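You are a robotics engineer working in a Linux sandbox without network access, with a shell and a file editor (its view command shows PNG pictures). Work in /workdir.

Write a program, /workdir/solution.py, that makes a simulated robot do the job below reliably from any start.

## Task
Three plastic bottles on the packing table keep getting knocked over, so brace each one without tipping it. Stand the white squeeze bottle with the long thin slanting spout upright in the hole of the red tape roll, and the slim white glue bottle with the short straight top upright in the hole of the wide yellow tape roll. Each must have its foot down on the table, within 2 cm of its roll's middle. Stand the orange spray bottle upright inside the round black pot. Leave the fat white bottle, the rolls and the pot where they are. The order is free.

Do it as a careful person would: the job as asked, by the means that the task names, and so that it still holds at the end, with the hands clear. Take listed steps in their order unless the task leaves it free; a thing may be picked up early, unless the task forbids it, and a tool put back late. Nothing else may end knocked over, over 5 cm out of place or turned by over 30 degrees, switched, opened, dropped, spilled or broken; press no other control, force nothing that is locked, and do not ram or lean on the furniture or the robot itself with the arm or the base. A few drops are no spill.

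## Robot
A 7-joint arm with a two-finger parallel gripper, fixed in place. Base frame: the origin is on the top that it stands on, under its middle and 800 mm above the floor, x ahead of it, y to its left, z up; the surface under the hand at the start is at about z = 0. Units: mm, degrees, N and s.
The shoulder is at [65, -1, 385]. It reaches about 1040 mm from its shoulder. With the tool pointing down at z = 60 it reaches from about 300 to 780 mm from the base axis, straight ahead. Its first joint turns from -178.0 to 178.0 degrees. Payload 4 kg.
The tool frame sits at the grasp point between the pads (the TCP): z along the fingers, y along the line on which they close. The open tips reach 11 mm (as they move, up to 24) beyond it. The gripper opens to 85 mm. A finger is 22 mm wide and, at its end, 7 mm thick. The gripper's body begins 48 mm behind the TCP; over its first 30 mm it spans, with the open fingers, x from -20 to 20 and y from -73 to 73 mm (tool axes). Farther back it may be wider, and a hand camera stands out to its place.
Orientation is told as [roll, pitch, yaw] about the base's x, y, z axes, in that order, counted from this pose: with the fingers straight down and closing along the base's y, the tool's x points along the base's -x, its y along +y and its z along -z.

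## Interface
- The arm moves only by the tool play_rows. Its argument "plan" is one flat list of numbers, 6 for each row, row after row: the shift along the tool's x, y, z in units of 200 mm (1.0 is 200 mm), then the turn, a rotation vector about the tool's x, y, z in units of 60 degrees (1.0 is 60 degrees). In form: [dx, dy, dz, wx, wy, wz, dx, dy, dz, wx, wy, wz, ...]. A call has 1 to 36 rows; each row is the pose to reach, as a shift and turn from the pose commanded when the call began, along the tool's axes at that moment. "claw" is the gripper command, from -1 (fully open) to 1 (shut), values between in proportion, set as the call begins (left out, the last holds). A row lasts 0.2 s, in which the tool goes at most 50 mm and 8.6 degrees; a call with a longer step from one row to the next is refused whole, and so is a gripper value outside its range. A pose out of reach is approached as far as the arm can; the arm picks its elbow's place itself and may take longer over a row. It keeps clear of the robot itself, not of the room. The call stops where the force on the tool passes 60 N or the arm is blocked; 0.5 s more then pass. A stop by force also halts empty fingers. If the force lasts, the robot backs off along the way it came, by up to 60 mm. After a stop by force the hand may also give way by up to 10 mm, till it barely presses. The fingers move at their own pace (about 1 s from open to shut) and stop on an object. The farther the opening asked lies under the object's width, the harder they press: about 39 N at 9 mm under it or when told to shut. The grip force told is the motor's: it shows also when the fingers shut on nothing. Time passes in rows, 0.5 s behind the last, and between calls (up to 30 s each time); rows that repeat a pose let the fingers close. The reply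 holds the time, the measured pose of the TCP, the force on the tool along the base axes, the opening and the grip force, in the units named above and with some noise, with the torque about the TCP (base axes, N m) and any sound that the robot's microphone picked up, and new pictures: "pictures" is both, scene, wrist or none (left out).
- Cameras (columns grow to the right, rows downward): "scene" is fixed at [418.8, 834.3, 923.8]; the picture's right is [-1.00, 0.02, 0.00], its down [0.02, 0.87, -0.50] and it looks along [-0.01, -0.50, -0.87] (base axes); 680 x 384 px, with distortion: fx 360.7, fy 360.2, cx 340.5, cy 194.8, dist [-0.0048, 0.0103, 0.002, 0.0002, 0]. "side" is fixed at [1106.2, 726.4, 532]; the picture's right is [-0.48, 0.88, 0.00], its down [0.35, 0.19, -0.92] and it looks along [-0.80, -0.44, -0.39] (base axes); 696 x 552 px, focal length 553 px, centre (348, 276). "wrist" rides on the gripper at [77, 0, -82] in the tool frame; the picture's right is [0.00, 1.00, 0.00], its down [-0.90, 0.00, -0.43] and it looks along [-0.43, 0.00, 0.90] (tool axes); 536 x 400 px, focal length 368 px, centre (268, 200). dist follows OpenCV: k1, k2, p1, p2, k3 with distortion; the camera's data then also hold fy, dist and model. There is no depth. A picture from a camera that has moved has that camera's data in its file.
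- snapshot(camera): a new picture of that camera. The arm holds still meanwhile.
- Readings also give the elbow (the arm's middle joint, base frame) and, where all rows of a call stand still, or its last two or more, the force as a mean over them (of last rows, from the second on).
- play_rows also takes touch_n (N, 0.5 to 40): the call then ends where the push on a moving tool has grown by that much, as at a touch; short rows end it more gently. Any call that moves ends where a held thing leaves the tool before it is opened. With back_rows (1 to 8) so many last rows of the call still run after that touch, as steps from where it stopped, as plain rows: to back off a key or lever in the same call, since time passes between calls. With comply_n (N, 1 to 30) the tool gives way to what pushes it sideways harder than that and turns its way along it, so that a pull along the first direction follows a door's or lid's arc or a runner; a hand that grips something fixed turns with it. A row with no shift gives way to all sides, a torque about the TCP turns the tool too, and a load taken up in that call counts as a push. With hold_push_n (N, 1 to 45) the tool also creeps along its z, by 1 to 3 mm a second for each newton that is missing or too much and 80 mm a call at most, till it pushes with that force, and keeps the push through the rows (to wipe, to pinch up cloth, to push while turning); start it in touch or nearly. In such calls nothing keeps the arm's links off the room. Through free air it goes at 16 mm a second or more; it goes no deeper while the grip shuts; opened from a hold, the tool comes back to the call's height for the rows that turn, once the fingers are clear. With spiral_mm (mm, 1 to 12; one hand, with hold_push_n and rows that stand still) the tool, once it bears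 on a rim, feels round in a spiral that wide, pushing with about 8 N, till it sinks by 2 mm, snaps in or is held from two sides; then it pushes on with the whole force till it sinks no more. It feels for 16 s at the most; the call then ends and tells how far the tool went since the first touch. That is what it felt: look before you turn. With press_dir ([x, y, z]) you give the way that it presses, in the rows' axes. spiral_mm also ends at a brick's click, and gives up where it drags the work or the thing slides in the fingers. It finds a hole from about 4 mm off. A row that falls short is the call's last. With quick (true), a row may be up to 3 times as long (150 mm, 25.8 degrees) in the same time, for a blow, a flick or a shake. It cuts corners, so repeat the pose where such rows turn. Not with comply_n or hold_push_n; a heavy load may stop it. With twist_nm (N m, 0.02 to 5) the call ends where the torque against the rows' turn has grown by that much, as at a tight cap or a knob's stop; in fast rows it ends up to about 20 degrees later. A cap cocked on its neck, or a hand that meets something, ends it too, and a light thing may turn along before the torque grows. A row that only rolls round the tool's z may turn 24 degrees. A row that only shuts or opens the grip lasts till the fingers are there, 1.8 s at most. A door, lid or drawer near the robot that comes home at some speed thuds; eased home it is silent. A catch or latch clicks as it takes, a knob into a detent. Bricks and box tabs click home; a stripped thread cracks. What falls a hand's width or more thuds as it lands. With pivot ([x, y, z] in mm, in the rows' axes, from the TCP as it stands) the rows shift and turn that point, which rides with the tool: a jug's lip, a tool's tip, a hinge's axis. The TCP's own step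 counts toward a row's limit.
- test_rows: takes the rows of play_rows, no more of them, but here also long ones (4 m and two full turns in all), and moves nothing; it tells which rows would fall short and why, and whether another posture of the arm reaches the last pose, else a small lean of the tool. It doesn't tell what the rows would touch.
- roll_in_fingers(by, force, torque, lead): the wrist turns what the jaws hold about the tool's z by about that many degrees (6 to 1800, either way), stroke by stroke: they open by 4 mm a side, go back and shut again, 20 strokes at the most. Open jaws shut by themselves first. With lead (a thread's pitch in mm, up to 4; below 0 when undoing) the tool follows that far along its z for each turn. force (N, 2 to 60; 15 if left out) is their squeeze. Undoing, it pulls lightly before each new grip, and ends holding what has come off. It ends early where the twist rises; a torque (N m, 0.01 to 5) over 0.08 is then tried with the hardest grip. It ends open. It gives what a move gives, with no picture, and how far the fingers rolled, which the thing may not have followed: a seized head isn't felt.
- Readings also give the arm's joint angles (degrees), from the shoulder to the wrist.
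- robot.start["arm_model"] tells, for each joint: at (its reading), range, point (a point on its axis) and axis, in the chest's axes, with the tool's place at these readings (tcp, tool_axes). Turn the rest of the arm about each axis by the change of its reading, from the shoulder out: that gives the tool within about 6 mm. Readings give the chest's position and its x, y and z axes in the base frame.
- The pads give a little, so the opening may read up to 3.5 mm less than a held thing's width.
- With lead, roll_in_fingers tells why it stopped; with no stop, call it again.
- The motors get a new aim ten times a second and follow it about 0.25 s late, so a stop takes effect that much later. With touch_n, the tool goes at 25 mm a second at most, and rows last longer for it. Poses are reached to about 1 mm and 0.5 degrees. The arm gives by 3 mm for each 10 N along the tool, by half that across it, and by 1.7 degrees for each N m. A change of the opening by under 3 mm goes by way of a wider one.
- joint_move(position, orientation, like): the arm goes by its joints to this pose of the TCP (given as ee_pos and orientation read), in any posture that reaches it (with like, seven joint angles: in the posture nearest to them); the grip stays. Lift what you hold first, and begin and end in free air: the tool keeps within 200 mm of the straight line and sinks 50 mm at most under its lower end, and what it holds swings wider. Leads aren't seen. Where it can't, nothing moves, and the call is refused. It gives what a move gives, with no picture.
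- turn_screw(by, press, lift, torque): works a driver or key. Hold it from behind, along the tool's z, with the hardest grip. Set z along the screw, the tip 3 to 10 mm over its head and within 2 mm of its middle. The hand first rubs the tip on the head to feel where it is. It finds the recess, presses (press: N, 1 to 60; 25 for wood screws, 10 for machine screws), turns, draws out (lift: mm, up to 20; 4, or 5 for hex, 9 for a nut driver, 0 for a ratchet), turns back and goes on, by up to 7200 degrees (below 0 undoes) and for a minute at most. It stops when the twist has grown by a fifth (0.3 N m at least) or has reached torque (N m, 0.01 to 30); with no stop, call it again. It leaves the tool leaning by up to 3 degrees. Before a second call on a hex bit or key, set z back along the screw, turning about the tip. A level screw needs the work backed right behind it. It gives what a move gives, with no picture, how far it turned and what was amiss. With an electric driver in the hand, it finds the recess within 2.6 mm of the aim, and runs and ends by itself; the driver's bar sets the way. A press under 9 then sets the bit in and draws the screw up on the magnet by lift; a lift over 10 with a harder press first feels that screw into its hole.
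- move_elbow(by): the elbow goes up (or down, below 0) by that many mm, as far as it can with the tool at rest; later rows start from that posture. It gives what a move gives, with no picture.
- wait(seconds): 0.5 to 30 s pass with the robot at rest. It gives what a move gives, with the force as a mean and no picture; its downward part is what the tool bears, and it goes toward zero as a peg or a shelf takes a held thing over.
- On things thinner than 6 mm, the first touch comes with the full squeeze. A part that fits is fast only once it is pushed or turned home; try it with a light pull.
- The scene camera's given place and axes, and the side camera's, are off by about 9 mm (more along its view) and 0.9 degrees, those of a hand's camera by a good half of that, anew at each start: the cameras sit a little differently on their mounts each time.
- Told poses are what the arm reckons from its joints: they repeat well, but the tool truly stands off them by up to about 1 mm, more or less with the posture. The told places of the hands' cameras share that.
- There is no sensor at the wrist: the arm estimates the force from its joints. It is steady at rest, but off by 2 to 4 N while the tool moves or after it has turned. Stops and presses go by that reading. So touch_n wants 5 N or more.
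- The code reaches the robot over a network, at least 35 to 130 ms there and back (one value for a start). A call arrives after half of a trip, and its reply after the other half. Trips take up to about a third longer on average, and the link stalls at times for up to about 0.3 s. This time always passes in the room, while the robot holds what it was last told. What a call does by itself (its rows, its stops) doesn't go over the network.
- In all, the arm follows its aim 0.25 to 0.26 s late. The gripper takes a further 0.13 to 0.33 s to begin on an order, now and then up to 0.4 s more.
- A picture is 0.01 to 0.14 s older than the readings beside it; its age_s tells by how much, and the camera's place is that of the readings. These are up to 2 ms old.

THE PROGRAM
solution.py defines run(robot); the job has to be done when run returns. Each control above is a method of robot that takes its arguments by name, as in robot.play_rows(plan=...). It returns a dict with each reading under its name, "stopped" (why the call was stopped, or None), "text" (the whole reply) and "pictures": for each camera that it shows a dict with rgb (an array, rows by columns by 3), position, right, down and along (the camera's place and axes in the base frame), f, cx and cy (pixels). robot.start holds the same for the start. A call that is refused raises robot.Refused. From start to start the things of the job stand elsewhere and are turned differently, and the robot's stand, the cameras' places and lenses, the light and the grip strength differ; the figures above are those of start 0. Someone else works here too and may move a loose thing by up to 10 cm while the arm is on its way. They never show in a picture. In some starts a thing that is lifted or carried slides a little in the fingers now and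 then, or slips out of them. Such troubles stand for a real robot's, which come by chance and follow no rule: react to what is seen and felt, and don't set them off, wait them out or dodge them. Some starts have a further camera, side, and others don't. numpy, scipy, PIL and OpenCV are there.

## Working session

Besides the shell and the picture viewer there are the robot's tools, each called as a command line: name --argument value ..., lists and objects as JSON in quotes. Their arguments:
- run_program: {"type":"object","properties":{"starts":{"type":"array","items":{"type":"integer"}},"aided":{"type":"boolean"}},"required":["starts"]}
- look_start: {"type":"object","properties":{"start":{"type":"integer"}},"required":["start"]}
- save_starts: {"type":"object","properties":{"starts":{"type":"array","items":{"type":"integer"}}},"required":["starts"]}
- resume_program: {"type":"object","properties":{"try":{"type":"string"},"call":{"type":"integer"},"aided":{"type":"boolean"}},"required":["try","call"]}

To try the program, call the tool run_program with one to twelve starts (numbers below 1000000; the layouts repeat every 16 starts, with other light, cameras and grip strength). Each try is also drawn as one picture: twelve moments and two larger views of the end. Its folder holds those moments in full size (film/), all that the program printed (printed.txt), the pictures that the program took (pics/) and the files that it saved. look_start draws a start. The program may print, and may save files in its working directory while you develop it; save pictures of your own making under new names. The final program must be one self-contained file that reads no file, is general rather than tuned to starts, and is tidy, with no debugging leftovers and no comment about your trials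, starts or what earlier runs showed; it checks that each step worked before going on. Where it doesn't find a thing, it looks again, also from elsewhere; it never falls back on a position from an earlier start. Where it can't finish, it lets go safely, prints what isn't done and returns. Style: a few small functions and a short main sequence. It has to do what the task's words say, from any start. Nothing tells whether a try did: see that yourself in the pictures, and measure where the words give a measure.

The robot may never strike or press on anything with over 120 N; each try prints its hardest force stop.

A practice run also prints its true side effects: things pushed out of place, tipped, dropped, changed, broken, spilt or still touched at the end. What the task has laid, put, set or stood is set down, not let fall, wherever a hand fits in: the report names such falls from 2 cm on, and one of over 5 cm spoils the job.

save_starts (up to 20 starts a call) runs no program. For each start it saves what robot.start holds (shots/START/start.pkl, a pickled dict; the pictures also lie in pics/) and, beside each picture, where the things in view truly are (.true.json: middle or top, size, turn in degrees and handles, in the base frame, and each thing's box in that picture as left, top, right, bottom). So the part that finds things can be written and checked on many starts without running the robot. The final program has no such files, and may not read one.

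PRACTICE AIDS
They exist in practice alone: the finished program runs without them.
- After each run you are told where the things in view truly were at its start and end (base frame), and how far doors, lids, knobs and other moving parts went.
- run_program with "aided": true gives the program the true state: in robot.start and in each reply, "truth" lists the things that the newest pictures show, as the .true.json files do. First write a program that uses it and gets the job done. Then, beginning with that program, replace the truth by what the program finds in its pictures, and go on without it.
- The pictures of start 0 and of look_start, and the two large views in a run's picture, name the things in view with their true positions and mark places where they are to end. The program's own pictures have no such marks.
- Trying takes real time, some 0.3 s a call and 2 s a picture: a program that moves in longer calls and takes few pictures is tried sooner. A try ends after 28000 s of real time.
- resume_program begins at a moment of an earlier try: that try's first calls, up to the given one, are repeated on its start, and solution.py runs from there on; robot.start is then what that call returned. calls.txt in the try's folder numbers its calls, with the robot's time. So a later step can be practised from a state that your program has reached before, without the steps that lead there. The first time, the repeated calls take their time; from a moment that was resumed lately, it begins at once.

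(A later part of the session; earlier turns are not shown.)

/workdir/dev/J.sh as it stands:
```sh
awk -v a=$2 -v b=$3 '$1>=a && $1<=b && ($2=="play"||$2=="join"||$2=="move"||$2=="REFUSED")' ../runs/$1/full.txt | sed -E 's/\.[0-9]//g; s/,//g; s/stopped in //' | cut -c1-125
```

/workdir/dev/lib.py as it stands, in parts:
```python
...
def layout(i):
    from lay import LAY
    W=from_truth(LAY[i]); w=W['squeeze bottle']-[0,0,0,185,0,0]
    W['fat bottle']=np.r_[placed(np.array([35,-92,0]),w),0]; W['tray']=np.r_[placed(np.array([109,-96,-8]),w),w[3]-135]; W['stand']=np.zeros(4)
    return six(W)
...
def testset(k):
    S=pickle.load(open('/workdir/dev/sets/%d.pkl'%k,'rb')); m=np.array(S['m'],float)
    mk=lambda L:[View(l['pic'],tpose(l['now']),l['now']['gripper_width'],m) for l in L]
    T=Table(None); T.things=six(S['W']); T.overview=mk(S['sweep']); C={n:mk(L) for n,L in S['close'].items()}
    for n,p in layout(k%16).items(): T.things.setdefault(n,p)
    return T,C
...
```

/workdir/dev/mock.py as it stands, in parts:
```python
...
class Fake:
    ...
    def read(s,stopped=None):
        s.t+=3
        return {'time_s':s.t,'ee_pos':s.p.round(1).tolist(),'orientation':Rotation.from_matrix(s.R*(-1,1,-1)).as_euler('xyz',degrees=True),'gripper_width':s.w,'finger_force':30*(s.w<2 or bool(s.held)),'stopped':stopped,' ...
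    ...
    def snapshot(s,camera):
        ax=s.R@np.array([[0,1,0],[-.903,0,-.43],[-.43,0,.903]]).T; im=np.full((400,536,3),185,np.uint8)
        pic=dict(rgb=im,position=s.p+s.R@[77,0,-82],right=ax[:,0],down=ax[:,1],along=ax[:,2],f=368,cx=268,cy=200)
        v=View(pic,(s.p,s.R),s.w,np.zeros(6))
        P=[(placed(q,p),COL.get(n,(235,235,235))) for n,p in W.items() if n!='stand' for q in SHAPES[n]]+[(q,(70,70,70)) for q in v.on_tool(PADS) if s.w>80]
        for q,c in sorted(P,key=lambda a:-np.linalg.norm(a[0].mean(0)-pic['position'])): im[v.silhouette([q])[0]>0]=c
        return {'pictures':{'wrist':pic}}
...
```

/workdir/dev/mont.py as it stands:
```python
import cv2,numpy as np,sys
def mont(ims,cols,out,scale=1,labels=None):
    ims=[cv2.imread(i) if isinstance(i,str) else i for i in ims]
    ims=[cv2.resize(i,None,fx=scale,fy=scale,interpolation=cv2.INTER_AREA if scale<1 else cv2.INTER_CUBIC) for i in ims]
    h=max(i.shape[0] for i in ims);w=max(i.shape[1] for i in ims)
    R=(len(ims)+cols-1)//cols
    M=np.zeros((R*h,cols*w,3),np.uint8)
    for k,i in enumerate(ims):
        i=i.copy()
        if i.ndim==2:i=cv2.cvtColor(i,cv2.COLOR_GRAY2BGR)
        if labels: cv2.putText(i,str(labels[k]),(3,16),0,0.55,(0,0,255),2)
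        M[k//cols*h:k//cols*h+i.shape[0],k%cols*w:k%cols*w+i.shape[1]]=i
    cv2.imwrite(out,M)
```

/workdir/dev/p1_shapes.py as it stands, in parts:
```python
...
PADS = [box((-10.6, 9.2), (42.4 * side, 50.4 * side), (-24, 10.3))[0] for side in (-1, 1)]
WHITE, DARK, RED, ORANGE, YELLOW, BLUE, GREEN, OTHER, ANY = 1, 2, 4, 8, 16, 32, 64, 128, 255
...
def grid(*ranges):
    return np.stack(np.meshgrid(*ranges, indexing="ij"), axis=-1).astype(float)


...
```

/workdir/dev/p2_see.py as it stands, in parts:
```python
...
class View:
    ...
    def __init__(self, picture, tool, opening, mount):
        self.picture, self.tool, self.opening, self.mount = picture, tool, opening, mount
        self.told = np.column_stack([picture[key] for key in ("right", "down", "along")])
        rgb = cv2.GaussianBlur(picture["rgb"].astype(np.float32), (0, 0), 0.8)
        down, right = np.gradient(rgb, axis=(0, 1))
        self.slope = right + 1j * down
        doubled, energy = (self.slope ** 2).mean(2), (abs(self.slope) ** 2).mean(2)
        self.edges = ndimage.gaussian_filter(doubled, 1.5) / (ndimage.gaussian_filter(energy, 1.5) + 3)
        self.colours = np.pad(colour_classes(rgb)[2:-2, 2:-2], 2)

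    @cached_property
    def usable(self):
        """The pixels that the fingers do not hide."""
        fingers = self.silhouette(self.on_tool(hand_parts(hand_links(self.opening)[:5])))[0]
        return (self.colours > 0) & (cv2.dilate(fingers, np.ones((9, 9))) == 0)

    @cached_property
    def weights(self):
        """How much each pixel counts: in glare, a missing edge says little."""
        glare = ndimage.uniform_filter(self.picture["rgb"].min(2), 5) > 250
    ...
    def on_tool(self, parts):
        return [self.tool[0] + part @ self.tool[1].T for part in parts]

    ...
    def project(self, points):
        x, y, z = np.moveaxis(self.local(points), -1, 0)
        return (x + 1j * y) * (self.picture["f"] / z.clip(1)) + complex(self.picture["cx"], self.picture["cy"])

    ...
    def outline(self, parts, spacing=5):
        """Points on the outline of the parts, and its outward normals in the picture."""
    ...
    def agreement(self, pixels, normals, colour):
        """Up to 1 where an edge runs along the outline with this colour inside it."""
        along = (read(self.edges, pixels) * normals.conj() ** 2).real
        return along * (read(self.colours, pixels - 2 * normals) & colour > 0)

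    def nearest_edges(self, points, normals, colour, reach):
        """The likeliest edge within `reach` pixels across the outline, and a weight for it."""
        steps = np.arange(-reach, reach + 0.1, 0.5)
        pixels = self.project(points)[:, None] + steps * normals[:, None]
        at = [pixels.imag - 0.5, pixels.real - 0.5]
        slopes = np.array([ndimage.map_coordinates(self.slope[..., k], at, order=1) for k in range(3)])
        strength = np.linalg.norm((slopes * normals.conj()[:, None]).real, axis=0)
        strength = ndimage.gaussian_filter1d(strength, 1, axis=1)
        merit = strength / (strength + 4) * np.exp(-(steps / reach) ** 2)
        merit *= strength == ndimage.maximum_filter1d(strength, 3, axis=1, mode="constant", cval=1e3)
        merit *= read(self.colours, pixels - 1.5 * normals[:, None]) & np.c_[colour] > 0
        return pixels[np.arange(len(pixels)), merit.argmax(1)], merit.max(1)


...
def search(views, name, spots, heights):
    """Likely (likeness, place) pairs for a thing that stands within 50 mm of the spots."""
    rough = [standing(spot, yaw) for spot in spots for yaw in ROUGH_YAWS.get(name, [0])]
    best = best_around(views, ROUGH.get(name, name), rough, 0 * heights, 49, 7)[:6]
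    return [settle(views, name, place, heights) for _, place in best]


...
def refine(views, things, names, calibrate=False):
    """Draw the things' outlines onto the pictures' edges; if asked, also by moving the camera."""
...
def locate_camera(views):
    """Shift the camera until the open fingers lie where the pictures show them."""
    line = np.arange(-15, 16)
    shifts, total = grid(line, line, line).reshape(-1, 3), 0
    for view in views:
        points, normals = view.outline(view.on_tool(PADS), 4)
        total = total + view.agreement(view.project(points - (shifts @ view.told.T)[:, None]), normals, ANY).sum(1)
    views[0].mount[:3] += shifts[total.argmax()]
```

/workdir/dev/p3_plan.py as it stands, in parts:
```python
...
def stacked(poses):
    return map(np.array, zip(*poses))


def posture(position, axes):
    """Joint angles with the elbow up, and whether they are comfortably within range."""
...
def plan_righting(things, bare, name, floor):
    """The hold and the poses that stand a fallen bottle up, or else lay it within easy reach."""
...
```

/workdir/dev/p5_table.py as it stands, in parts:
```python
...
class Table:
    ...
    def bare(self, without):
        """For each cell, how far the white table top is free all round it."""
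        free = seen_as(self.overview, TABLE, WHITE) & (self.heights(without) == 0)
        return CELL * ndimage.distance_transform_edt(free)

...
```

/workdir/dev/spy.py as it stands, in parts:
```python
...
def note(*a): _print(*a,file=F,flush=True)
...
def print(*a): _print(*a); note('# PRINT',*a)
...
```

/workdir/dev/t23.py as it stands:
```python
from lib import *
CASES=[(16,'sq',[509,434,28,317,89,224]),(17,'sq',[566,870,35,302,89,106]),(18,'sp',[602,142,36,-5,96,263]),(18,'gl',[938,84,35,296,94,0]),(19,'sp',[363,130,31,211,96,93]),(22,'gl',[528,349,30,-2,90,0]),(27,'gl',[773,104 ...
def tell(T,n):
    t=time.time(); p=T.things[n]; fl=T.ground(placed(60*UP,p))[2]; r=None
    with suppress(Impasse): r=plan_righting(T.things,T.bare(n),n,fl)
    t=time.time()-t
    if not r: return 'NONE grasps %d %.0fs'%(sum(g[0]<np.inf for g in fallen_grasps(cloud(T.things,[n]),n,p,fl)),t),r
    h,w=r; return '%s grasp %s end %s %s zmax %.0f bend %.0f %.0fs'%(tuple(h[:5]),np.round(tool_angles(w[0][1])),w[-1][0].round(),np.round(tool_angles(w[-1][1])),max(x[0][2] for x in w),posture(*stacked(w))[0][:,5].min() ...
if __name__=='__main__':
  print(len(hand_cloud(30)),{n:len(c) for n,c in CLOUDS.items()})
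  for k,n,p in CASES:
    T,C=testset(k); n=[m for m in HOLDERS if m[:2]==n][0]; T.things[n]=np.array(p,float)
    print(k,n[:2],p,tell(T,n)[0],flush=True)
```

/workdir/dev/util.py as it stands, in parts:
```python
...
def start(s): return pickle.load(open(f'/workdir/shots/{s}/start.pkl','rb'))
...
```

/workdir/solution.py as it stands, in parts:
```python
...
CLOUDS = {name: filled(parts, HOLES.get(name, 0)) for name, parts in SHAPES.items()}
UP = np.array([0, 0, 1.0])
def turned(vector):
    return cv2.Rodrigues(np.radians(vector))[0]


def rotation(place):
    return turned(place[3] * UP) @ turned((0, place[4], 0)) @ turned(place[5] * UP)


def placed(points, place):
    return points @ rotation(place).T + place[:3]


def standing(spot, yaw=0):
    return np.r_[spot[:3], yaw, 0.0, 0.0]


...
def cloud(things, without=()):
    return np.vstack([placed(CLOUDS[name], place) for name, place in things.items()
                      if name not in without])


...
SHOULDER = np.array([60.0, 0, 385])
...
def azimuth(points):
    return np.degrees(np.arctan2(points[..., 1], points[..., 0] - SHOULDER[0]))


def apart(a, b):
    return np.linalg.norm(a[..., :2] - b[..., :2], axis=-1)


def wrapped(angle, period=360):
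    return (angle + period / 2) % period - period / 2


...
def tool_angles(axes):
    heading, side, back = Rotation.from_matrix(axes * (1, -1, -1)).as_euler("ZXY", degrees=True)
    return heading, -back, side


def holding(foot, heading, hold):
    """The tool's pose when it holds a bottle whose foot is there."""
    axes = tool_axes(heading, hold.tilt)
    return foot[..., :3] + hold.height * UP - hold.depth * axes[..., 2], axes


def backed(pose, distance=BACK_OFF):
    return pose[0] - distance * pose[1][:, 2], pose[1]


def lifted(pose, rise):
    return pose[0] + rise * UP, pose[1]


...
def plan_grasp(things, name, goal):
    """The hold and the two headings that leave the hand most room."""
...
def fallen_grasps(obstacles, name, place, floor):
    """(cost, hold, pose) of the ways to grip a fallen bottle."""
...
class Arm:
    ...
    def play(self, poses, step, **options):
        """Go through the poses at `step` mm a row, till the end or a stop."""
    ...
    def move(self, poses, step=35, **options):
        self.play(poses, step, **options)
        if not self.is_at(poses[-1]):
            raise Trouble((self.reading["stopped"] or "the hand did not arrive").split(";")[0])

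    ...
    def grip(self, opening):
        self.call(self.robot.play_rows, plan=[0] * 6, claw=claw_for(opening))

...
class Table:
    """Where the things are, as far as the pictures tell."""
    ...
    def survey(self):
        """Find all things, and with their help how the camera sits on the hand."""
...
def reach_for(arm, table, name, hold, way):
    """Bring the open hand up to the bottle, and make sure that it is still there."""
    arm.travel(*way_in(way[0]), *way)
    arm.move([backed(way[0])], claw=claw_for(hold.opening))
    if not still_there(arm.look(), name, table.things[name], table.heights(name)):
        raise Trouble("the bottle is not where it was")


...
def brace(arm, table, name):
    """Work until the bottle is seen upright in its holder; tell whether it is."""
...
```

```bash
cd /workdir/runs; for r in 0*_start*; do n=$(cat $r/printed.txt $r/full.txt 2>/dev/null | grep -c "held thing"); [ "$n" != 0 ] && echo -n "$r:$n "; done; echo; python - <<'E'
import glob,re
for f in sorted(glob.glob('/workdir/runs/01*/full.txt')):
    L=open(f).read().split('\n'); cur=None; out=[]
    for i,l in enumerate(L):
        if l.startswith('# plan_grasp'): cur=l.split()[2][:2]; st=0; tilt=re.search(r'tilt=(\d+)',l); continue
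        if l.startswith('# plan_righting'): cur=None
        m=re.match(r'(\d+) play\w* ([\d.]+) \[(.*?)\].*\] ([\d.-]+) ([\d.-]+) ?(.*)',l)
        if cur and m:
            w,F=float(m[4]),float(m[5]); p=[round(float(x)) for x in m[3].split(',')]
            if st==0 and F>10: st=1; w0=w; p0=p; t0=float(m[2]); ev=''
            elif st==1:
                if 'held' in m[6] and not ev: ev=' OUT dz%d d%d'%(p[2]-p0[2],((p[0]-p0[0])**2+(p[1]-p0[1])**2)**.5)
                elif F>10 and abs(w-w0)>4 and not ev: ev=' w%.0f'%w
                if F<3 and 'held' not in m[6] and w>w0+3:
                    nxt=[x for x in L[i:] if x.startswith('# inspect '+cur)]
                    a=re.search(r'array\(\[(.*?)\]',nxt[0]) if nxt else None
                    a=[float(x) for x in a[1].split(',')] if a else None
                    out.append(cur+ev+(('->'+('?' if not a else 'up' if len(a)<5 or not a[4] else 'lean%d'%a[4])) if ev else '')); cur=None
    print(f.split('/')[3],'; '.join(out))
E
```

```text
007_start0:3 007_start1:2 007_start5:2 008_start9:2 009_start1:2 009_start3:4 009_start9:2 010_start100:2 010_start101:8 010_start102:6 011_start16:2 011_start17:2 011_start28:2 013_start25:12 013_start35:6 013_start37:6 013_start38:12 013_start44:3 013_start46:3 014_start205:9 014_start206:9 014_start211:3 
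010_start100 sq; sp OUT dz102 d563->up; sp; gl
010_start101 sq OUT dz109 d242->?; sp OUT dz50 d308->?; gl OUT dz88 d62->up; gl OUT dz90 d62->up; gl
010_start102 sq OUT dz152 d2->up; sq w5->up; sq; sp OUT dz51 d447->up; sp OUT dz70 d72->up; sp; gl
010_start110 sq; sp; gl
011_start16 sq; sp OUT dz62 d299->up; sp; gl
011_start17 sq OUT dz205 d2->lean85; sp; sp; gl; gl
011_start18 sq; sq; sp; gl; gl
011_start19 sq; sq; sp; gl; gl
011_start22 sq w5->up; sq; sp; gl
011_start23 sq; sq; sp; gl; gl
011_start27 sq; sq; sp; sp; gl
011_start28 sq; sp; gl; gl; sq OUT dz95 d11->up; sq; sp
012_start25 
012_start32 
012_start33 
012_start34 
012_start35 
012_start36 
012_start37 
012_start38 
012_start39 
012_start42 
012_start44 
012_start46 
013_start25 sq; sp OUT dz43 d94->up; sp; gl OUT dz84 d32->up; gl; gl OUT dz87 d239->up; gl OUT dz86 d55->up; gl
013_start32 sq; sp; sp; gl
013_start34 sq; sp; gl; gl
013_start35 sq; sp OUT dz57 d482->up; sp; gl OUT dz88 d68->up; gl
013_start36 sq; sp
013_start37 sq OUT dz220 d54->up; sq; sq; sp; gl OUT dz87 d60->up; gl
013_start38 sq; sp w0->up; sp; gl; gl OUT dz86 d223->lean89; gl OUT dz85 d62->up; gl OUT dz85 d172->up; gl
013_start44 sq; sp; gl OUT dz85 d73->up; gl
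013_start46 sq; sp; sp OUT dz145 d19->lean96; gl
014_start200 sq; sp; gl
014_start201 sq; sp; gl
014_start202 sq; sp; gl
014_start203 sq; sp; gl
014_start204 sq; sp; gl
014_start205 sq; sp OUT dz41 d65->up; sp OUT dz43 d63->up; sp OUT dz78 d267->up; sp; gl
014_start206 sq; sp OUT dz44 d104->up; sp OUT dz44 d69->up; sp OUT dz44 d56->up; sp; gl
014_start207 sq; sp; gl
014_start208 sq; sp; gl
014_start209 sq; sp; gl
014_start210 sq; sp; gl
014_start211 sq OUT dz196 d14->?
```

```bash
cd /workdir/dev; export OMP_NUM_THREADS=1 OPENBLAS_NUM_THREADS=1; mkdir -p old/r014; cp p?_*.py old/r014/; cat ed.py; cat > t31.py <<'E'
from lib import *
for k in (19,16,27):
    T,C=testset(k); V=sum(C.values(),T.overview); ex=[n for n in C if n not in('tray','coder')]; W=layout(k%16)
    for n in ex: T.things[n][:2]+=2
    t=time.time()
    for _ in range(2): refine(V,T.things,ex,True)
    print(k,'%.1fs'%(time.time()-t),V[0].mount,[(n[:2],(T.things[n]-W[n])[:2].round(1).tolist()) for n in ex])
E
python t31.py
python - <<'E'
import re
f='p2_see.py'; s=open(f).read()
s=s.replace('''        rgb = cv2.GaussianBlur(picture["rgb"].astype(np.float32), (0, 0), 0.8)
        down, right = np.gradient(rgb, axis=(0, 1))
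        self.slope = right + 1j * down
        doubled, energy = (self.slope ** 2).mean(2), (abs(self.slope) ** 2).mean(2)
''','''        rgb = self.smoothed()
        down, right = np.gradient(rgb, axis=(0, 1))
        doubled, energy = ((right + 1j * down) ** 2).mean(2), (right ** 2 + down ** 2).mean(2)
''')
s=s.replace('''    @cached_property
    def usable(self):''','''    def smoothed(self):
        return cv2.GaussianBlur(self.picture["rgb"].astype(np.float32), (0, 0), 0.8)

    @cached_property
    def usable(self):''')
s=s.replace('''        at = [pixels.imag - 0.5, pixels.real - 0.5]
        slopes = np.array([ndimage.map_coordinates(self.slope[..., k], at, order=1) for k in range(3)])
        strength = np.linalg.norm((slopes * normals.conj()[:, None]).real, axis=0)
        strength = ndimage.gaussian_filter1d(strength, 1, axis=1)
''','''        sides = np.array([pixels - normals[:, None], pixels + normals[:, None]]) - (0.5 + 0.5j)
        inner, outer = np.stack([ndimage.map_coordinates(channel, [sides.imag, sides.real], order=1)
                                 for channel in cv2.split(self.smoothed())], -1)
        strength = ndimage.gaussian_filter1d(np.linalg.norm(outer - inner, axis=-1) / 2, 1, axis=1)
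''')
s=s.replace('''    shifts, total = grid(line, line, line).reshape(-1, 3), 0
    for view in views:
        points, normals = view.outline(view.on_tool(PADS), 4)
        total = total + view.agreement(view.project(points - (shifts @ view.told.T)[:, None]), normals, ANY).sum(1)
    views[0].mount[:3] += shifts[total.argmax()]
''','''    shifts, total = grid(line, line, line), 0
    for view in views:
        points, normals = view.outline(view.on_tool(PADS), 4)
        total += np.array([view.agreement(view.project(points - layer[:, :, None]), normals, ANY).sum(-1)
                           for layer in shifts @ view.told.T])
    views[0].mount[:3] += shifts.reshape(-1, 3)[total.argmax()]
''')
open(f,'w').write(s)
E
python t31.py; python t30.py 2>&1 | grep -v dtype | head -4; grep -E "^# inspect squeeze" ../runs/011_start17/full.txt | cut -c1-110 | head -5
```

```text
def sub(f,a,b):
    s=open(f).read(); assert s.count(a)==1,(f,a,s.count(a)); open(f,'w').write(s.replace(a,b))
def between(f,a,b,new):
    s=open(f).read(); i=s.index(a); j=s.index(b,i+1) if b else len(s); open(f,'w').write(s[:i]+new+s[j:])
19 3.7s [ 5.4  2.5 -7.1  0.   0.3  0. ] [('re', [-2.0, -1.0]), ('ye', [-1.6, 0.2]), ('po', [-1.3, 0.2]), ('sp', [-1.2, 0.6]), ('gl', [-1.3, 0.7]), ('fa', [-1.0, 0.7]), ('sq', [-1.6, 0.2])]
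16 4.2s [ 0.6 -1.5  4.5 -0.1 -0.  -0.1] [('re', [1.0, -1.2]), ('ye', [1.1, -1.0]), ('po', [0.1, -0.7]), ('sp', [1.6, -0.6]), ('gl', [2.9, -0.9]), ('fa', [1.0, -0.1]), ('sq', [0.4, -0.7])]
19 5.2s [ 5.4  2.5 -7.1  0.   0.3  0. ] [('re', [-1.9, -1.0]), ('ye', [-1.6, 0.2]), ('po', [-1.3, 0.2]), ('sp', [-1.2, 0.5]), ('gl', [-1.3, 0.6]), ('fa', [-1.0, 0.6]), ('sq', [-1.6, 0.2])]
16 6.5s [ 0.6 -1.6  4.5 -0.1 -0.  -0.1] [('re', [1.0, -1.2]), ('ye', [1.1, -1.0]), ('po', [0.1, -0.7]), ('sp', [1.7, -0.5]), ('gl', [2.9, -0.9]), ('fa', [1.0, -0.1]), ('sq', [0.4, -0.7])]
import 89 110 2.3.5
set peak 82 MB rss 171 0.6s
clouds peak 31 MB rss 167 0.1s
locate peak 6 MB rss 167 0.6s
# inspect squeeze bottle (True, [array([473.3, 813.6,   8. , 186. ,   0. ,   0. ])]) 0.9s
# inspect squeeze bottle (True, [array([474.2, 812.9,   8. , 179. ,   0. ,   0. ])]) 1.4s
# inspect squeeze bottle (True, [array([566.1, 870.5,  27.4, 302.2,  85.4, 105.9])]) 46.5s
# inspect squeeze bottle (True, [array([563.1, 868.7,  32.5, 304.8,  89.1, 101.8])]) 43.0s
# inspect squeeze bottle (True, [array([564.1, 868.9,  32.4, 303.7,  87.9, 112.9])]) 39.4sTraceback (most recent call last):
  File "/workdir/dev/t31.py", line 7, in <module>
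    print(k,'%.1fs'%(time.time()-t),V[0].mount,[(n[:2],(T.things[n]-W[n])[:2].round(1).tolist()) for n in ex])
                                                                    ~^^^
KeyError: 'red roll'
Traceback (most recent call last):
  File "/workdir/dev/t31.py", line 7, in <module>
    print(k,'%.1fs'%(time.time()-t),V[0].mount,[(n[:2],(T.things[n]-W[n])[:2].round(1).tolist()) for n in ex])
                                                                    ~^^^
KeyError: 'red roll'
```

```bash
cd /workdir/dev; for r in 011_start17 010_start102 013_start37 011_start22 010_start101; do echo $r; n=$(awk '$2=="play" && $NF+0>25 {print $1; exit}' ../runs/$r/full.txt); grep -m1 "plan_grasp" ../runs/$r/full.txt | sed -E 's/.*tilt=([0-9]+).*\), np.float64\((-?[0-9]+).*np.float64\((-?[0-9]+).*/tilt \1 pick \2 put \3/'; bash J.sh $r $((n-1)) $((n+1)); done
cat > exp1.py <<'E'


def run(robot):
    arm = Arm(robot)
    def show(tag):
        r=robot.snapshot(camera='wrist'); t=r.get('truth') or []; t=t.get('things',[]) if isinstance(t,dict) else t
        print(tag,arm.reading['ee_pos'],arm.opening,arm.reading['finger_force'],(arm.reading['stopped'] or '')[:40],[(x['centre'],x['yaw'],x['tilt']) for x in t if x['name']=='wash bottle'])
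    arm.grip(OPENING); show('grip')
    p=lifted(arm.pose,LIFT)
    arm.play([p,(p[0]+(-150,-60,0),p[1])],40); show('lift')
    robot.wait(seconds=2); show('after')
OPENING,LIFT=0,200
E
cat p[1-4]_*.py exp1.py > ../solution.py
```

```text
011_start17
tilt 64 pick 24 put 53
108 play 341 [462 807 139] [77 88 -3 24 -101 -49 81] [0 -1 -2] 48 0 
109 play 343 [463 807 139] [77 88 -3 24 -101 -49 81] [0 -0 -2] 30 29 
110 play 345 [460 807 343] [76 70 -8 28 -106 -55 96] [0 -0 -1] 0 24 row 6: the held thing left the tool; the commanded pose i
010_start102
tilt 67 pick 1 put 38
88 play 380 [427 705 138] [82 88 -3 27 -104 -74 68] [-10 -2 5] 48 0 
89 play 381 [427 705 138] [82 88 -3 27 -104 -74 68] [-9 -2 5] 30 33 
90 play 383 [429 705 290] [81 73 -6 34 -103 -77 75] [-9 -2 2] 0 27 row 7: the held thing left the tool; the commanded pose is
013_start37
tilt 67 pick 1 put 21
88 play 375 [426 707 138] [82 88 -5 28 -102 -73 67] [1 -0 -1] 48 0 
89 play 377 [425 707 138] [82 88 -5 28 -102 -73 67] [1 -1 -1] 30 41 
90 play 380 [386 670 358] [84 60 -4 51 -105 -77 71] [2 -0 -1] 0 33 row 11: the held thing left the tool; the commanded pose i
011_start22
tilt 67 pick 1 put -6
104 play 342 [426 708 138] [85 88 12 28 59 69 -110] [-4 -1 7] 48 0 
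105 play 344 [426 708 138] [85 88 12 28 59 69 -110] [-4 -1 6] 30 35 
106 play 347 [335 604 314] [95 61 11 58 57 80 -116] [-4 -2 3] 5 34 
010_start101
tilt 67 pick 1 put 30
84 play 396 [424 707 138] [82 88 -4 27 -103 -74 68] [0 0 2] 48 0 
85 play 397 [424 707 138] [82 88 -4 27 -103 -74 68] [0 0 1] 30 36 
86 play 402 [346 478 248] [84 45 0 125 -60 -62 8] [0 0 0] 0 28 row 20: the held thing left the tool; the commanded pose is
```

resume_program --try "014_start211" --call 87 --aided true

```text
start 211: the program ran to its end; ended at 351 s after 6 calls; force stops 0; side effects: none; picture: runs/015_start211/film.png
truly, at the start (base frame, mm): wash bottle middle [489.0, 705.0, 102.0], turned 5.0 degrees; packing table middle [1089.0, 580.0, -400.0], turned -135.0 degrees; glue bottle middle [958.0, 80.0, 68.0], turned -149.0 degrees; small spray bottle middle [891.0, 454.0, 112.0], turned 143.0 degrees; tape roll middle [285.0, 540.0, 24.0], turned -135.0 degrees; slop pot middle [242.0, 211.0, 50.0], turned -116.0 degrees
truly, at the end (base frame, mm): wash bottle middle [453.0, 687.0, 102.0], turned 6.0 degrees; packing table middle [1089.0, 580.0, -400.0], turned -135.0 degrees; glue bottle middle [958.0, 80.0, 68.0], turned -149.0 degrees; small spray bottle middle [891.0, 454.0, 112.0], turned 143.0 degrees; alcohol bottle middle [544.0, 615.0, 103.0], turned -135.0 degrees; sorting tray middle [619.0, 612.0, 58.0], turned -135.0 degrees; tape roll middle [285.0, 540.0, 24.0], turned -135.0 degrees
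truly, parts that move: small spray bottle trigger turns from 0 (shut) to 20 (open) degrees: -0 at the start, -0 to -0 on the way, -0 at the end
grip [496.4, 705.2, 138.3] 29.9 33.8  [([489.0, 704.0, 102.0], 5.0, 1)]
lift [458.7, 694.6, 339.3] 0.0 19.9 stopped in row 8: the held thing left th [([453.0, 687.0, 102.0], 6.0, 0)]
after [458.7, 694.6, 339.3] 0.0 19.9 stopped in row 8: the held thing left th [([453.0, 687.0, 102.0], 6.0, 0)]
```

```bash
cd /workdir/dev; export OMP_NUM_THREADS=1 OPENBLAS_NUM_THREADS=1; cat p[1-9]_*.py spy.py > ../solution.py; cat t25.py; cat > t32.py <<'E'
from lib import *
from scipy.spatial import cKDTree
def tray_cases(N,seed=0):
    rng=np.random.default_rng(seed); out=[]; n='squeeze bottle'
    while len(out)<N:
        L=len(out)%16; W=layout(L); w=W[n]; a=w[3]-185
        foot=placed(np.array([rng.uniform(-30,100),rng.uniform(-30,70),28]),standing(w,a))
        p=np.r_[foot,a+rng.uniform(-80,40),rng.uniform(85,90),rng.choice([-1,1])*rng.uniform(65,110)]
        c=placed(CLOUDS[n],p); loc=(c-W['tray'][:3])@rotation(W['tray'])
        if (abs(loc[:,:2])<(122,187)).all() and c[:,2].min()>5 and apart(c,W['fat bottle']).min()>48: W[n]=p; out.append((L,W))
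    return out
if __name__=='__main__':
    n='squeeze bottle'
    for L,W in tray_cases(32):
        t=time.time(); G=sorted([g for g in fallen_grasps(cloud(W,[n]),n,W[n],8)],key=first); ok=[g for g in G if g[0]<np.inf]
        cap=placed(123*UP,W[n])
        print(L,'cap r %.0f'%apart(cap,SHOULDER),'tray',((cap-W['tray'][:3])@rotation(W['tray']))[:2].round(),'rel yaw %.0f'%wrapped(W[n][3]-azimuth(cap)),len(G),len(ok),(round(ok[0][0]),tuple(ok[0][1][:5]),np.round(tool_angles(ok[0][2][1]))) if ok else '')
E
python t32.py
```

```text
from t23 import *
for k,n,p in [CASES[0],CASES[1],(22,'sq',[446,701,36,15,90,180]),(28,'sq',[462,595,36,24,90,285]),(17,'sq',[483,808,36,4,90,148])]:
    T,C=testset(k); n=[m for m in HOLDERS if m[:2]==n][0]; place=T.things[n]=np.array(p,float); out=[]; fl=T.ground(place)[2]
    tr=T.things['tray']; print(k,'foot,cap in tray axes',[((placed(h*UP,place)-tr[:3])@rotation(tr)).round() for h in (0,123)],'fat',((T.things['fat bottle'][:3]-tr[:3])@rotation(tr)).round())
    for size,tilt,spin in product(FALLEN_HOLDS[n],(45,58,66,74,82,90,105,120,135),range(0,360,10)):
        hold=Hold(*size,tilt); position,axes=holding(np.zeros(3),spin,hold); pose=placed(position,place),rotation(place)@axes
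        if pose[1][2,2]>-.3: continue
        r=[room(placed(CLOUDS[m],T.things[m]),pose,hold) for m in('tray','fat bottle')]+[room(placed(CLOUDS[n],place),pose,hold,()),lowest(pose,hold)-fl]
        out.append((min(r),np.round(r).tolist(),size,tilt,np.round(tool_angles(pose[1])).tolist(),posture(*stacked(way_in(pose)))[1]*1))
    for o in best_first(out)[:3]: print('   ',*o[1:])
0 cap r 830 tray [-53.   2.] rel yaw -77 66 11 (18, (123, 14, 48, 31, 66), array([-25., -18.,  39.]))
1 cap r 922 tray [-29. -30.] rel yaw -97 18 0 
2 cap r 858 tray [-31. -50.] rel yaw -100 46 0 
3 cap r 869 tray [-43.  19.] rel yaw -98 34 5 (24, (123, 16, 40, 31, 66), array([-51., -23.,  33.]))
4 cap r 839 tray [-62.  13.] rel yaw -92 66 14 (16, (123, 14, 48, 31, 66), array([-44., -21.,  27.]))
5 cap r 821 tray [-44.  52.] rel yaw -84 84 19 (15, (123, 14, 48, 31, 82), array([-34.,  -3.,  24.]))
6 cap r 812 tray [-34.  44.] rel yaw -106 59 15 (16, (123, 14, 48, 31, 74), array([-58., -15.,  22.]))
7 cap r 866 tray [-87.  26.] rel yaw -91 39 15 (21, (123, 14, 48, 31, 74), array([-37., -10.,  46.]))
8 cap r 862 tray [-85.  -6.] rel yaw -86 25 7 (25, (146, 17, 22, 5, 74), array([-41., -15.,  35.]))
9 cap r 815 tray [-38. -20.] rel yaw -109 69 0 
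10 cap r 834 tray [-56. -13.] rel yaw -78 50 7 (23, (123, 14, 48, 31, 66), array([-27., -21.,  39.]))
11 cap r 860 tray [-34.  41.] rel yaw -104 50 6 (16, (123, 16, 40, 31, 66), array([-58., -21.,  25.]))
12 cap r 857 tray [-79. -42.] rel yaw -46 51 1 (28, (146, 17, 22, 5, 90), array([ 5.,  5., 50.]))
13 cap r 873 tray [-43.  10.] rel yaw -103 36 3 (20, (123, 14, 48, 31, 58), array([-52., -29.,  34.]))
14 cap r 772 tray [-13. -24.] rel yaw -110 118 0 
15 cap r 873 tray [-96.  18.] rel yaw -70 22 3 (35, (123, 16, 40, 31, 82), array([-23.,  -7.,  47.]))
0 cap r 868 tray [-90.  -4.] rel yaw -64 34 7 (22, (123, 16, 40, 31, 82), array([-14.,  -3.,  37.]))
1 cap r 916 tray [-28.  -7.] rel yaw -100 15 0 
2 cap r 860 tray [-33. -35.] rel yaw -100 63 0 
3 cap r 899 tray [-69. -43.] rel yaw -61 16 0 
4 cap r 837 tray [-60.   8.] rel yaw -97 38 13 (18, (123, 14, 48, 31, 66), array([-50., -24.,  25.]))
5 cap r 807 tray [-27.  10.] rel yaw -108 93 12 (15, (123, 14, 48, 31, 58), array([-57., -28.,  19.]))
6 cap r 870 tray [-88. -12.] rel yaw -94 47 11 (22, (123, 16, 40, 31, 66), array([-41., -21.,  32.]))
7 cap r 784 tray [-7. 43.] rel yaw -110 112 14 (13, (123, 14, 48, 31, 66), array([-61., -19.,  19.]))
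8 cap r 790 tray [-13.   5.] rel yaw -106 113 5 (22, (146, 17, 22, 5, 66), array([-61., -19.,  16.]))
9 cap r 809 tray [-31.  18.] rel yaw -104 91 9 (16, (123, 14, 48, 31, 58), array([-60., -28.,  25.]))
10 cap r 845 tray [-68.  10.] rel yaw -94 49 9 (18, (123, 14, 48, 31, 66), array([-46., -23.,  31.]))
11 cap r 875 tray [-48.  13.] rel yaw -80 39 4 (25, (146, 17, 22, 5, 82), array([-30.,  -3.,  41.]))
12 cap r 870 tray [-92.  34.] rel yaw -60 35 9 (24, (123, 16, 40, 31, 90), array([-15.,   4.,  44.]))
13 cap r 862 tray [-33.  37.] rel yaw -99 35 11 (19, (123, 14, 48, 31, 74), array([-50., -15.,  27.]))
14 cap r 774 tray [-14.  28.] rel yaw -104 63 12 (16, (123, 14, 48, 31, 66), array([-106.,  -24.,   18.]))
15 cap r 815 tray [-34. -38.] rel yaw -88 58 1 (30, (146, 17, 22, 5, 58), array([-36., -30.,  36.]))
```

```bash
cd /workdir/dev; export OMP_NUM_THREADS=1 OPENBLAS_NUM_THREADS=1; cat drop.py; cat > t33.py <<'E'
from t32 import *
n='squeeze bottle'; SETS={k%16:k for k in (100,101,102,110,16,17,18,19,23,27,28)}
for L,W in tray_cases(32):
    if L not in SETS: continue
    T,C=testset(SETS[L]); T.things[n]=W[n]; t=time.time()
    try: h,way=plan_righting(T.things,T.bare(n),n,8); o=(tuple(h[:5]),*[np.r_[p[0],tool_angles(p[1])].round().astype(int).tolist() for p in(way[0],way[1],way[-1])], posture(*stacked(way))[1].all())
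    except Impasse as e: o=e
    print(L,o,'%.0fs'%(time.time()-t))
E
python t33.py
```

```text
# ---- practice only: let one bottle fall on its holder's rim once, to test the recovery
_move=Arm.move; _transfer=transfer; NOW=[None]; DONE=[]
def transfer(arm,table,name):
    NOW[0]=name; _transfer(arm,table,name)
def move(self,poses,step=35,**o):
    h=int(self.robot.start['pictures']['wrist']['rgb'].astype(int).sum())
    if np.ndim(step) and not DONE and NOW[0]==list(HOLDERS)[h%3]:
        k=max(i for i,p in enumerate(poses) if apart(p[0],poses[-1][0])>(70 if NOW[0][:2]=='sp' else 58))
        _move(self,poses[:k+1],step[:k+1]); DONE.append(1)
        d=poses[k][0]-poses[-1][0]; p=poses[-1][0]+d/np.linalg.norm(d[:2])*(75 if NOW[0][:2]=='sp' else 62); p[2]=poses[k][0][2]
        self.play([(p,poses[k][1])],20); self.grip(85); note('# DROP',NOW[0],p)
        raise Trouble('test drop')
    _move(self,poses,step,**o)
Arm.move=move
0 ((123, 14, 48, 31, 66), [621, 602, 57, -25, -18, 39], [621, 602, 248, -25, -18, 39], [337, 500, 129, 0, 66, 0], np.True_) 7s
1 the hand has no room 1s
2 the hand has no room 2s
3 ((123, 16, 40, 31, 66), [659, 618, 50, -51, -23, 33], [659, 618, 252, -51, -23, 33], [385, 550, 130, -2, 66, 0], np.True_) 3s
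4 ((123, 14, 48, 31, 66), [635, 603, 54, -44, -21, 27], [635, 603, 235, -44, -21, 27], [337, 500, 129, 0, 66, 0], np.True_) 5s
5 ((123, 14, 48, 31, 82), [612, 600, 59, -34, -3, 24], [612, 600, 276, -34, -3, 24], [487, 355, 125, -21, 82, 0], np.True_) 6s
6 ((123, 14, 48, 31, 74), [600, 598, 50, -58, -15, 22], [600, 598, 264, -58, -15, 22], [487, 355, 127, -21, 74, 0], np.True_) 5s
7 ((123, 14, 48, 31, 66), [625, 645, 55, -39, -19, 36], [625, 645, 190, -39, -19, 36], [442, 310, 129, -52, 66, 0], np.True_) 5s
11 ((123, 14, 48, 31, 66), [667, 598, 53, -57, -20, 35], [667, 598, 264, -57, -20, 35], [488, 404, 129, -18, 66, 0], np.True_) 5s
12 ((146, 17, 22, 5, 90), [667, 614, 55, 5, 5, 50], [667, 614, 277, 5, 5, 50], [648, 233, 146, 83, 90, 0], np.True_) 3s
14 the hand has no room 6s
0 ((123, 16, 40, 31, 82), [642, 633, 57, -14, -3, 37], [642, 633, 211, -14, -3, 37], [536, 308, 125, -29, 82, 0], np.True_) 5s
1 the hand has no room 1s
2 the hand has no room 3s
3 the hand has no room 1s
4 ((123, 14, 48, 31, 66), [630, 605, 48, -50, -24, 25], [630, 605, 237, -50, -24, 25], [337, 500, 129, 0, 66, 0], np.True_) 4s
5 ((123, 14, 48, 31, 58), [574, 615, 55, -57, -28, 19], [574, 615, 258, -57, -28, 19], [288, 598, 130, 8, 58, 0], np.True_) 8s
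6 ((123, 16, 40, 31, 66), [600, 671, 54, -41, -21, 32], [600, 671, 187, -41, -21, 32], [638, 259, 130, -37, 66, 0], np.True_) 6s
7 ((123, 14, 48, 31, 66), [580, 579, 58, -61, -19, 19], [580, 579, 283, -61, -19, 19], [438, 403, 129, -14, 66, 0], np.True_) 6s
11 ((123, 14, 48, 31, 74), [659, 627, 55, -30, -11, 41], [659, 627, 257, -30, -11, 41], [337, 599, 127, 4, 74, 0], np.True_) 3s
12 ((123, 14, 48, 31, 82), [705, 572, 53, -15, -4, 44], [705, 572, 250, -15, -4, 44], [648, 236, 125, 83, 82, 0], np.True_) 6s
14 ((123, 14, 48, 31, 66), [828, -37, 48, -106, -24, 18], [828, -37, 261, -106, -24, 18], [592, 110, 129, -50, 66, 0], np.True_) 5s
```

```bash
cd /workdir/dev; export OMP_NUM_THREADS=1 OPENBLAS_NUM_THREADS=1; cat > drop2.py <<'E'


# ---- practice only: tip the squeeze bottle over in the tray, to test the recovery
def job(robot):
    arm=Arm(robot); table=Table(arm); table.survey(); n='squeeze bottle'
    h=int(robot.start['pictures']['wrist']['rgb'].astype(int).sum())
    place=table.things[n]; hold,pick,put=plan_grasp(table.things,n,table.things['red roll'][:3]); p=holding(place,pick,hold)
    reach_for(arm,table,n,hold,[p]); arm.move([p],15); arm.grip(40)
    d=turned((pick-30+h%25)*UP)[:,0]
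    arm.play([(p[0]+40*d+8*UP,p[1]),(p[0]+95*d,p[1])],15); arm.play([lifted(arm.pose,40)],15); arm.play([backed(arm.pose)],15); note('# DROP')
    table.handled.add(n); print('braced',brace(arm,table,n))
CAP=1200
E
python - <<'E'
s=open('drop2.py').read().replace("arm.move([p],15); arm.grip(40)","arm.grip(16); p=backed(p,28); arm.move([p],15)")
open('drop2.py','w').write(s)
E
cat p[1-9]_*.py spy.py drop2.py > ../solution.py; timeout 400 python mock.py 5 2>&1 | tail -5
```

```text
braced True
mock end 276 [(0, 0), (513, 0), (300, 0)]
```

run_program --starts '[48,49,50,51,55,58,60,62]' --aided true

```text
start 48: the program ran to its end; ended at 475 s after 113 calls; force stops 0; side effects: wash bottle tipped; picture: runs/016_start48/film.png
truly, at the start (base frame, mm): wash bottle middle [454.0, 670.0, 102.0], turned 5.0 degrees; packing table middle [1053.0, 545.0, -400.0], turned -135.0 degrees; glue bottle middle [767.0, 197.0, 68.0], turned 61.0 degrees; small spray bottle middle [612.0, 169.0, 112.0], turned 133.0 degrees; slop pot top [198.0, 247.0, 4.0], turned -120.0 degrees; tape roll middle [231.0, 405.0, 24.0], turned -135.0 degrees; slop pot middle [198.0, 247.0, 50.0], turned -120.0 degrees
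truly, at the end (base frame, mm): wash bottle middle [581.0, 653.0, 56.0], turned -106.0 degrees; packing table middle [1053.0, 545.0, -400.0], turned -135.0 degrees; glue bottle middle [767.0, 197.0, 68.0], turned 61.0 degrees; small spray bottle middle [612.0, 169.0, 112.0], turned 133.0 degrees; slop pot top [198.0, 247.0, 4.0], turned -120.0 degrees; alcohol bottle middle [526.0, 559.0, 103.0], turned -150.0 degrees; sorting tray middle [583.0, 576.0, 58.0], turned -135.0 degrees; roll of packing tape middle [441.0, 407.0, 25.0], turned -135.0 degrees; tape roll middle [231.0, 405.0, 24.0], turned -135.0 degrees
truly, parts that move: small spray bottle trigger turns from 0 (shut) to 20 (open) degrees: -0 at the start, -0 to -0 on the way, -0 at the end
squeeze bottle: the hand has no room
braced False

start 49: the program ran to its end; ended at 486 s after 135 calls; force stops 0; side effects: none; picture: runs/016_start49/film.png
truly, at the start (base frame, mm): wash bottle middle [454.0, 811.0, 102.0], turned 5.0 degrees; packing table middle [1054.0, 686.0, -400.0], turned -135.0 degrees; glue bottle middle [774.0, 78.0, 68.0], turned 125.0 degrees; small spray bottle middle [748.0, 372.0, 112.0], turned 159.0 degrees; hand coder middle [404.0, 289.0, 103.0], turned -135.0 degrees; slop pot middle [199.0, 286.0, 50.0], turned -98.0 degrees; roll of packing tape middle [462.0, 384.0, 25.0], turned -135.0 degrees; tape roll middle [279.0, 646.0, 24.0], turned -135.0 degrees
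truly, at the end (base frame, mm): wash bottle middle [267.0, 629.0, 94.0], turned 55.0 degrees; packing table middle [1054.0, 686.0, -400.0], turned -135.0 degrees; glue bottle middle [774.0, 78.0, 68.0], turned 125.0 degrees; small spray bottle middle [748.0, 372.0, 112.0], turned 159.0 degrees; hand coder middle [404.0, 289.0, 103.0], turned -135.0 degrees; slop pot middle [199.0, 286.0, 50.0], turned -98.0 degrees; tape roll middle [279.0, 646.0, 24.0], turned -135.0 degrees
truly, parts that move: small spray bottle trigger turns from 0 (shut) to 20 (open) degrees: -0 at the start, -0 to -0 on the way, -0 at the end
braced True

start 50: the program ran to its end; ended at 466 s after 106 calls; force stops 0; side effects: wash bottle tipped; picture: runs/016_start50/film.png
truly, at the start (base frame, mm): wash bottle middle [524.0, 670.0, 102.0], turned 5.0 degrees; packing table middle [1124.0, 544.0, -400.0], turned -135.0 degrees; glue bottle middle [630.0, 54.0, 68.0], turned 156.0 degrees; small spray bottle middle [920.0, 243.0, 112.0], turned 101.0 degrees; hand coder middle [474.0, 148.0, 103.0], turned -135.0 degrees; tape roll middle [556.0, 254.0, 24.0], turned -135.0 degrees; slop pot middle [252.0, 444.0, 50.0], turned -79.0 degrees; alcohol bottle middle [580.0, 580.0, 103.0], turned -135.0 degrees; roll of packing tape middle [750.0, 264.0, 25.0], turned -135.0 degrees
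truly, at the end (base frame, mm): wash bottle middle [648.0, 641.0, 55.0], turned 78.0 degrees; packing table middle [1124.0, 544.0, -400.0], turned -135.0 degrees; glue bottle middle [630.0, 54.0, 68.0], turned 156.0 degrees; small spray bottle middle [920.0, 243.0, 112.0], turned 101.0 degrees; alcohol bottle middle [585.0, 576.0, 103.0], turned -139.0 degrees; slop pot middle [252.0, 444.0, 50.0], turned -79.0 degrees; sorting tray middle [654.0, 576.0, 58.0], turned -135.0 degrees
truly, parts that move: small spray bottle trigger turns from 0 (shut) to 20 (open) degrees: -0 at the start, -0 to -0 on the way, -0 at the end
squeeze bottle: the hand has no room
braced False

start 51: the program ran to its end; ended at 458 s after 108 calls; force stops 0; side effects: wash bottle tipped; wash bottle was dropped, not set down; picture: runs/016_start51/film.png
truly, at the start (base frame, mm): wash bottle middle [489.0, 705.0, 102.0], turned 5.0 degrees; packing table middle [1089.0, 580.0, -400.0], turned -135.0 degrees; glue bottle middle [958.0, 80.0, 68.0], turned -149.0 degrees; small spray bottle middle [891.0, 454.0, 112.0], turned 143.0 degrees; coiled green belt middle [629.0, -233.0, 10.0], turned -135.0 degrees; hand coder middle [439.0, 183.0, 103.0], turned -135.0 degrees
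truly, at the end (base frame, mm): wash bottle middle [574.0, 680.0, 46.0], turned 98.0 degrees; packing table middle [1089.0, 580.0, -400.0], turned -135.0 degrees; glue bottle middle [958.0, 80.0, 68.0], turned -149.0 degrees; small spray bottle middle [891.0, 454.0, 112.0], turned 143.0 degrees; alcohol bottle middle [556.0, 612.0, 103.0], turned -142.0 degrees; tape roll middle [285.0, 540.0, 24.0], turned -135.0 degrees; sorting tray middle [619.0, 612.0, 58.0], turned -135.0 degrees
truly, parts that move: small spray bottle trigger turns from 0 (shut) to 20 (open) degrees: -0 at the start, -0 to -0 on the way, -0 at the end
squeeze bottle: the hand has no room
braced False

start 55: the program ran to its end; ended at 727 s after 181 calls; force stops 0; side effects: none; picture: runs/016_start55/film.png
truly, at the start (base frame, mm): wash bottle middle [418.0, 705.0, 102.0], turned 5.0 degrees; packing table middle [1018.0, 580.0, -400.0], turned -135.0 degrees; glue bottle middle [613.0, 95.0, 68.0], turned -67.0 degrees; small spray bottle middle [743.0, 121.0, 112.0], turned 51.0 degrees; slop pot top [20.0, 320.0, 4.0], turned 15.0 degrees; slop pot middle [20.0, 320.0, 50.0], turned 15.0 degrees; tape roll middle [274.0, 515.0, 24.0], turned -135.0 degrees; hand coder middle [368.0, 183.0, 103.0], turned -135.0 degrees; alcohol bottle middle [474.0, 615.0, 103.0], turned -135.0 degrees
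truly, at the end (base frame, mm): wash bottle middle [255.0, 503.0, 94.0], turned 29.0 degrees; packing table middle [1018.0, 580.0, -400.0], turned -135.0 degrees; glue bottle middle [613.0, 95.0, 68.0], turned -67.0 degrees; small spray bottle middle [743.0, 121.0, 112.0], turned 51.0 degrees; slop pot top [20.0, 320.0, 4.0], turned 15.0 degrees; slop pot middle [20.0, 320.0, 50.0], turned 15.0 degrees; hand coder middle [368.0, 183.0, 103.0], turned -135.0 degrees; tape roll middle [274.0, 515.0, 24.0], turned -135.0 degrees
truly, parts that move: small spray bottle trigger turns from 0 (shut) to 20 (open) degrees: -0 at the start, -0 to -0 on the way, -0 at the end
braced True

start 58: the program ran to its end; ended at 913 s after 219 calls; force stops 0; side effects: none; picture: runs/016_start58/film.png
truly, at the start (base frame, mm): wash bottle middle [454.0, 670.0, 102.0], turned 5.0 degrees; packing table middle [1054.0, 544.0, -400.0], turned -135.0 degrees; glue bottle middle [945.0, 17.0, 68.0], turned -57.0 degrees; small spray bottle middle [743.0, 349.0, 112.0], turned -67.0 degrees; slop pot top [184.0, 410.0, 4.0], turned -140.0 degrees; coiled green belt middle [594.0, -269.0, 10.0], turned -135.0 degrees; hand coder middle [404.0, 148.0, 103.0], turned -135.0 degrees; roll of packing tape middle [538.0, 210.0, 25.0], turned -135.0 degrees
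truly, at the end (base frame, mm): wash bottle middle [322.0, 484.0, 94.0], turned 111.0 degrees; packing table middle [1054.0, 544.0, -400.0], turned -135.0 degrees; glue bottle middle [945.0, 17.0, 68.0], turned -57.0 degrees; small spray bottle middle [743.0, 349.0, 112.0], turned -67.0 degrees; slop pot top [184.0, 410.0, 4.0], turned -140.0 degrees; slop pot middle [184.0, 410.0, 50.0], turned -140.0 degrees; tape roll middle [313.0, 503.0, 24.0], turned -135.0 degrees; hand coder middle [404.0, 148.0, 103.0], turned -135.0 degrees
truly, parts that move: small spray bottle trigger turns from 0 (shut) to 20 (open) degrees: -0 at the start, -0 to -0 on the way, -0 at the end
squeeze bottle: stopped in row 6: the held thing left the tool
braced True

start 60: the program ran to its end; ended at 453 s after 106 calls; force stops 0; side effects: wash bottle tipped; picture: runs/016_start60/film.png
truly, at the start (base frame, mm): wash bottle middle [489.0, 635.0, 102.0], turned 5.0 degrees; packing table middle [1089.0, 509.0, -400.0], turned -135.0 degrees; glue bottle middle [752.0, 157.0, 68.0], turned 166.0 degrees; small spray bottle middle [857.0, 348.0, 112.0], turned 62.0 degrees; slop pot top [385.0, 405.0, 4.0], turned -113.0 degrees; slop pot middle [385.0, 405.0, 50.0], turned -113.0 degrees; tape roll middle [267.0, 200.0, 24.0], turned -135.0 degrees; hand coder middle [439.0, 113.0, 103.0], turned -135.0 degrees; alcohol bottle middle [544.0, 545.0, 103.0], turned -135.0 degrees; roll of packing tape middle [545.0, 199.0, 25.0], turned -135.0 degrees; sorting tray middle [619.0, 541.0, 58.0], turned -135.0 degrees
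truly, at the end (base frame, mm): wash bottle middle [603.0, 590.0, 53.0], turned 71.0 degrees; packing table middle [1089.0, 509.0, -400.0], turned -135.0 degrees; glue bottle middle [752.0, 157.0, 68.0], turned 166.0 degrees; small spray bottle middle [857.0, 348.0, 112.0], turned 62.0 degrees; slop pot top [385.0, 405.0, 4.0], turned -113.0 degrees; alcohol bottle middle [560.0, 527.0, 103.0], turned -152.0 degrees; slop pot middle [385.0, 405.0, 50.0], turned -113.0 degrees; sorting tray middle [619.0, 541.0, 58.0], turned -135.0 degrees
truly, parts that move: small spray bottle trigger turns from 0 (shut) to 20 (open) degrees: -0 at the start, -0 to -0 on the way, -0 at the end
squeeze bottle: the hand has no room
braced False

start 62: the program ran to its end; ended at 883 s after 183 calls; force stops 0; side effects: none; picture: runs/016_start62/film.png
truly, at the start (base frame, mm): wash bottle middle [795.0, 153.0, 102.0], turned -40.0 degrees; packing table middle [1130.0, -360.0, -400.0], turned -180.0 degrees; glue bottle middle [572.0, -536.0, 68.0], turned 31.0 degrees; small spray bottle middle [873.0, -286.0, 112.0], turned 111.0 degrees; slop pot top [411.0, 57.0, 4.0], turned -45.0 degrees; hand coder middle [390.0, -181.0, 103.0], turned -180.0 degrees; roll of packing tape middle [542.0, -367.0, 25.0], turned -180.0 degrees; tape roll middle [619.0, -37.0, 24.0], turned -180.0 degrees; slop pot middle [411.0, 57.0, 50.0], turned -45.0 degrees
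truly, at the end (base frame, mm): wash bottle middle [619.0, -17.0, 94.0], turned -92.0 degrees; packing table middle [1130.0, -360.0, -400.0], turned -180.0 degrees; glue bottle middle [572.0, -536.0, 68.0], turned 31.0 degrees; small spray bottle middle [873.0, -286.0, 112.0], turned 111.0 degrees; slop pot top [411.0, 57.0, 4.0], turned -45.0 degrees; slop pot middle [411.0, 57.0, 50.0], turned -45.0 degrees; hand coder middle [390.0, -181.0, 103.0], turned -180.0 degrees; tape roll middle [619.0, -37.0, 24.0], turned -180.0 degrees; alcohol bottle middle [771.0, 43.0, 103.0], turned 177.0 degrees
truly, parts that move: small spray bottle trigger turns from 0 (shut) to 20 (open) degrees: -0 at the start, -0 to -0 on the way, -0 at the end
squeeze bottle: stopped in row 8: the held thing left the tool
braced True
```

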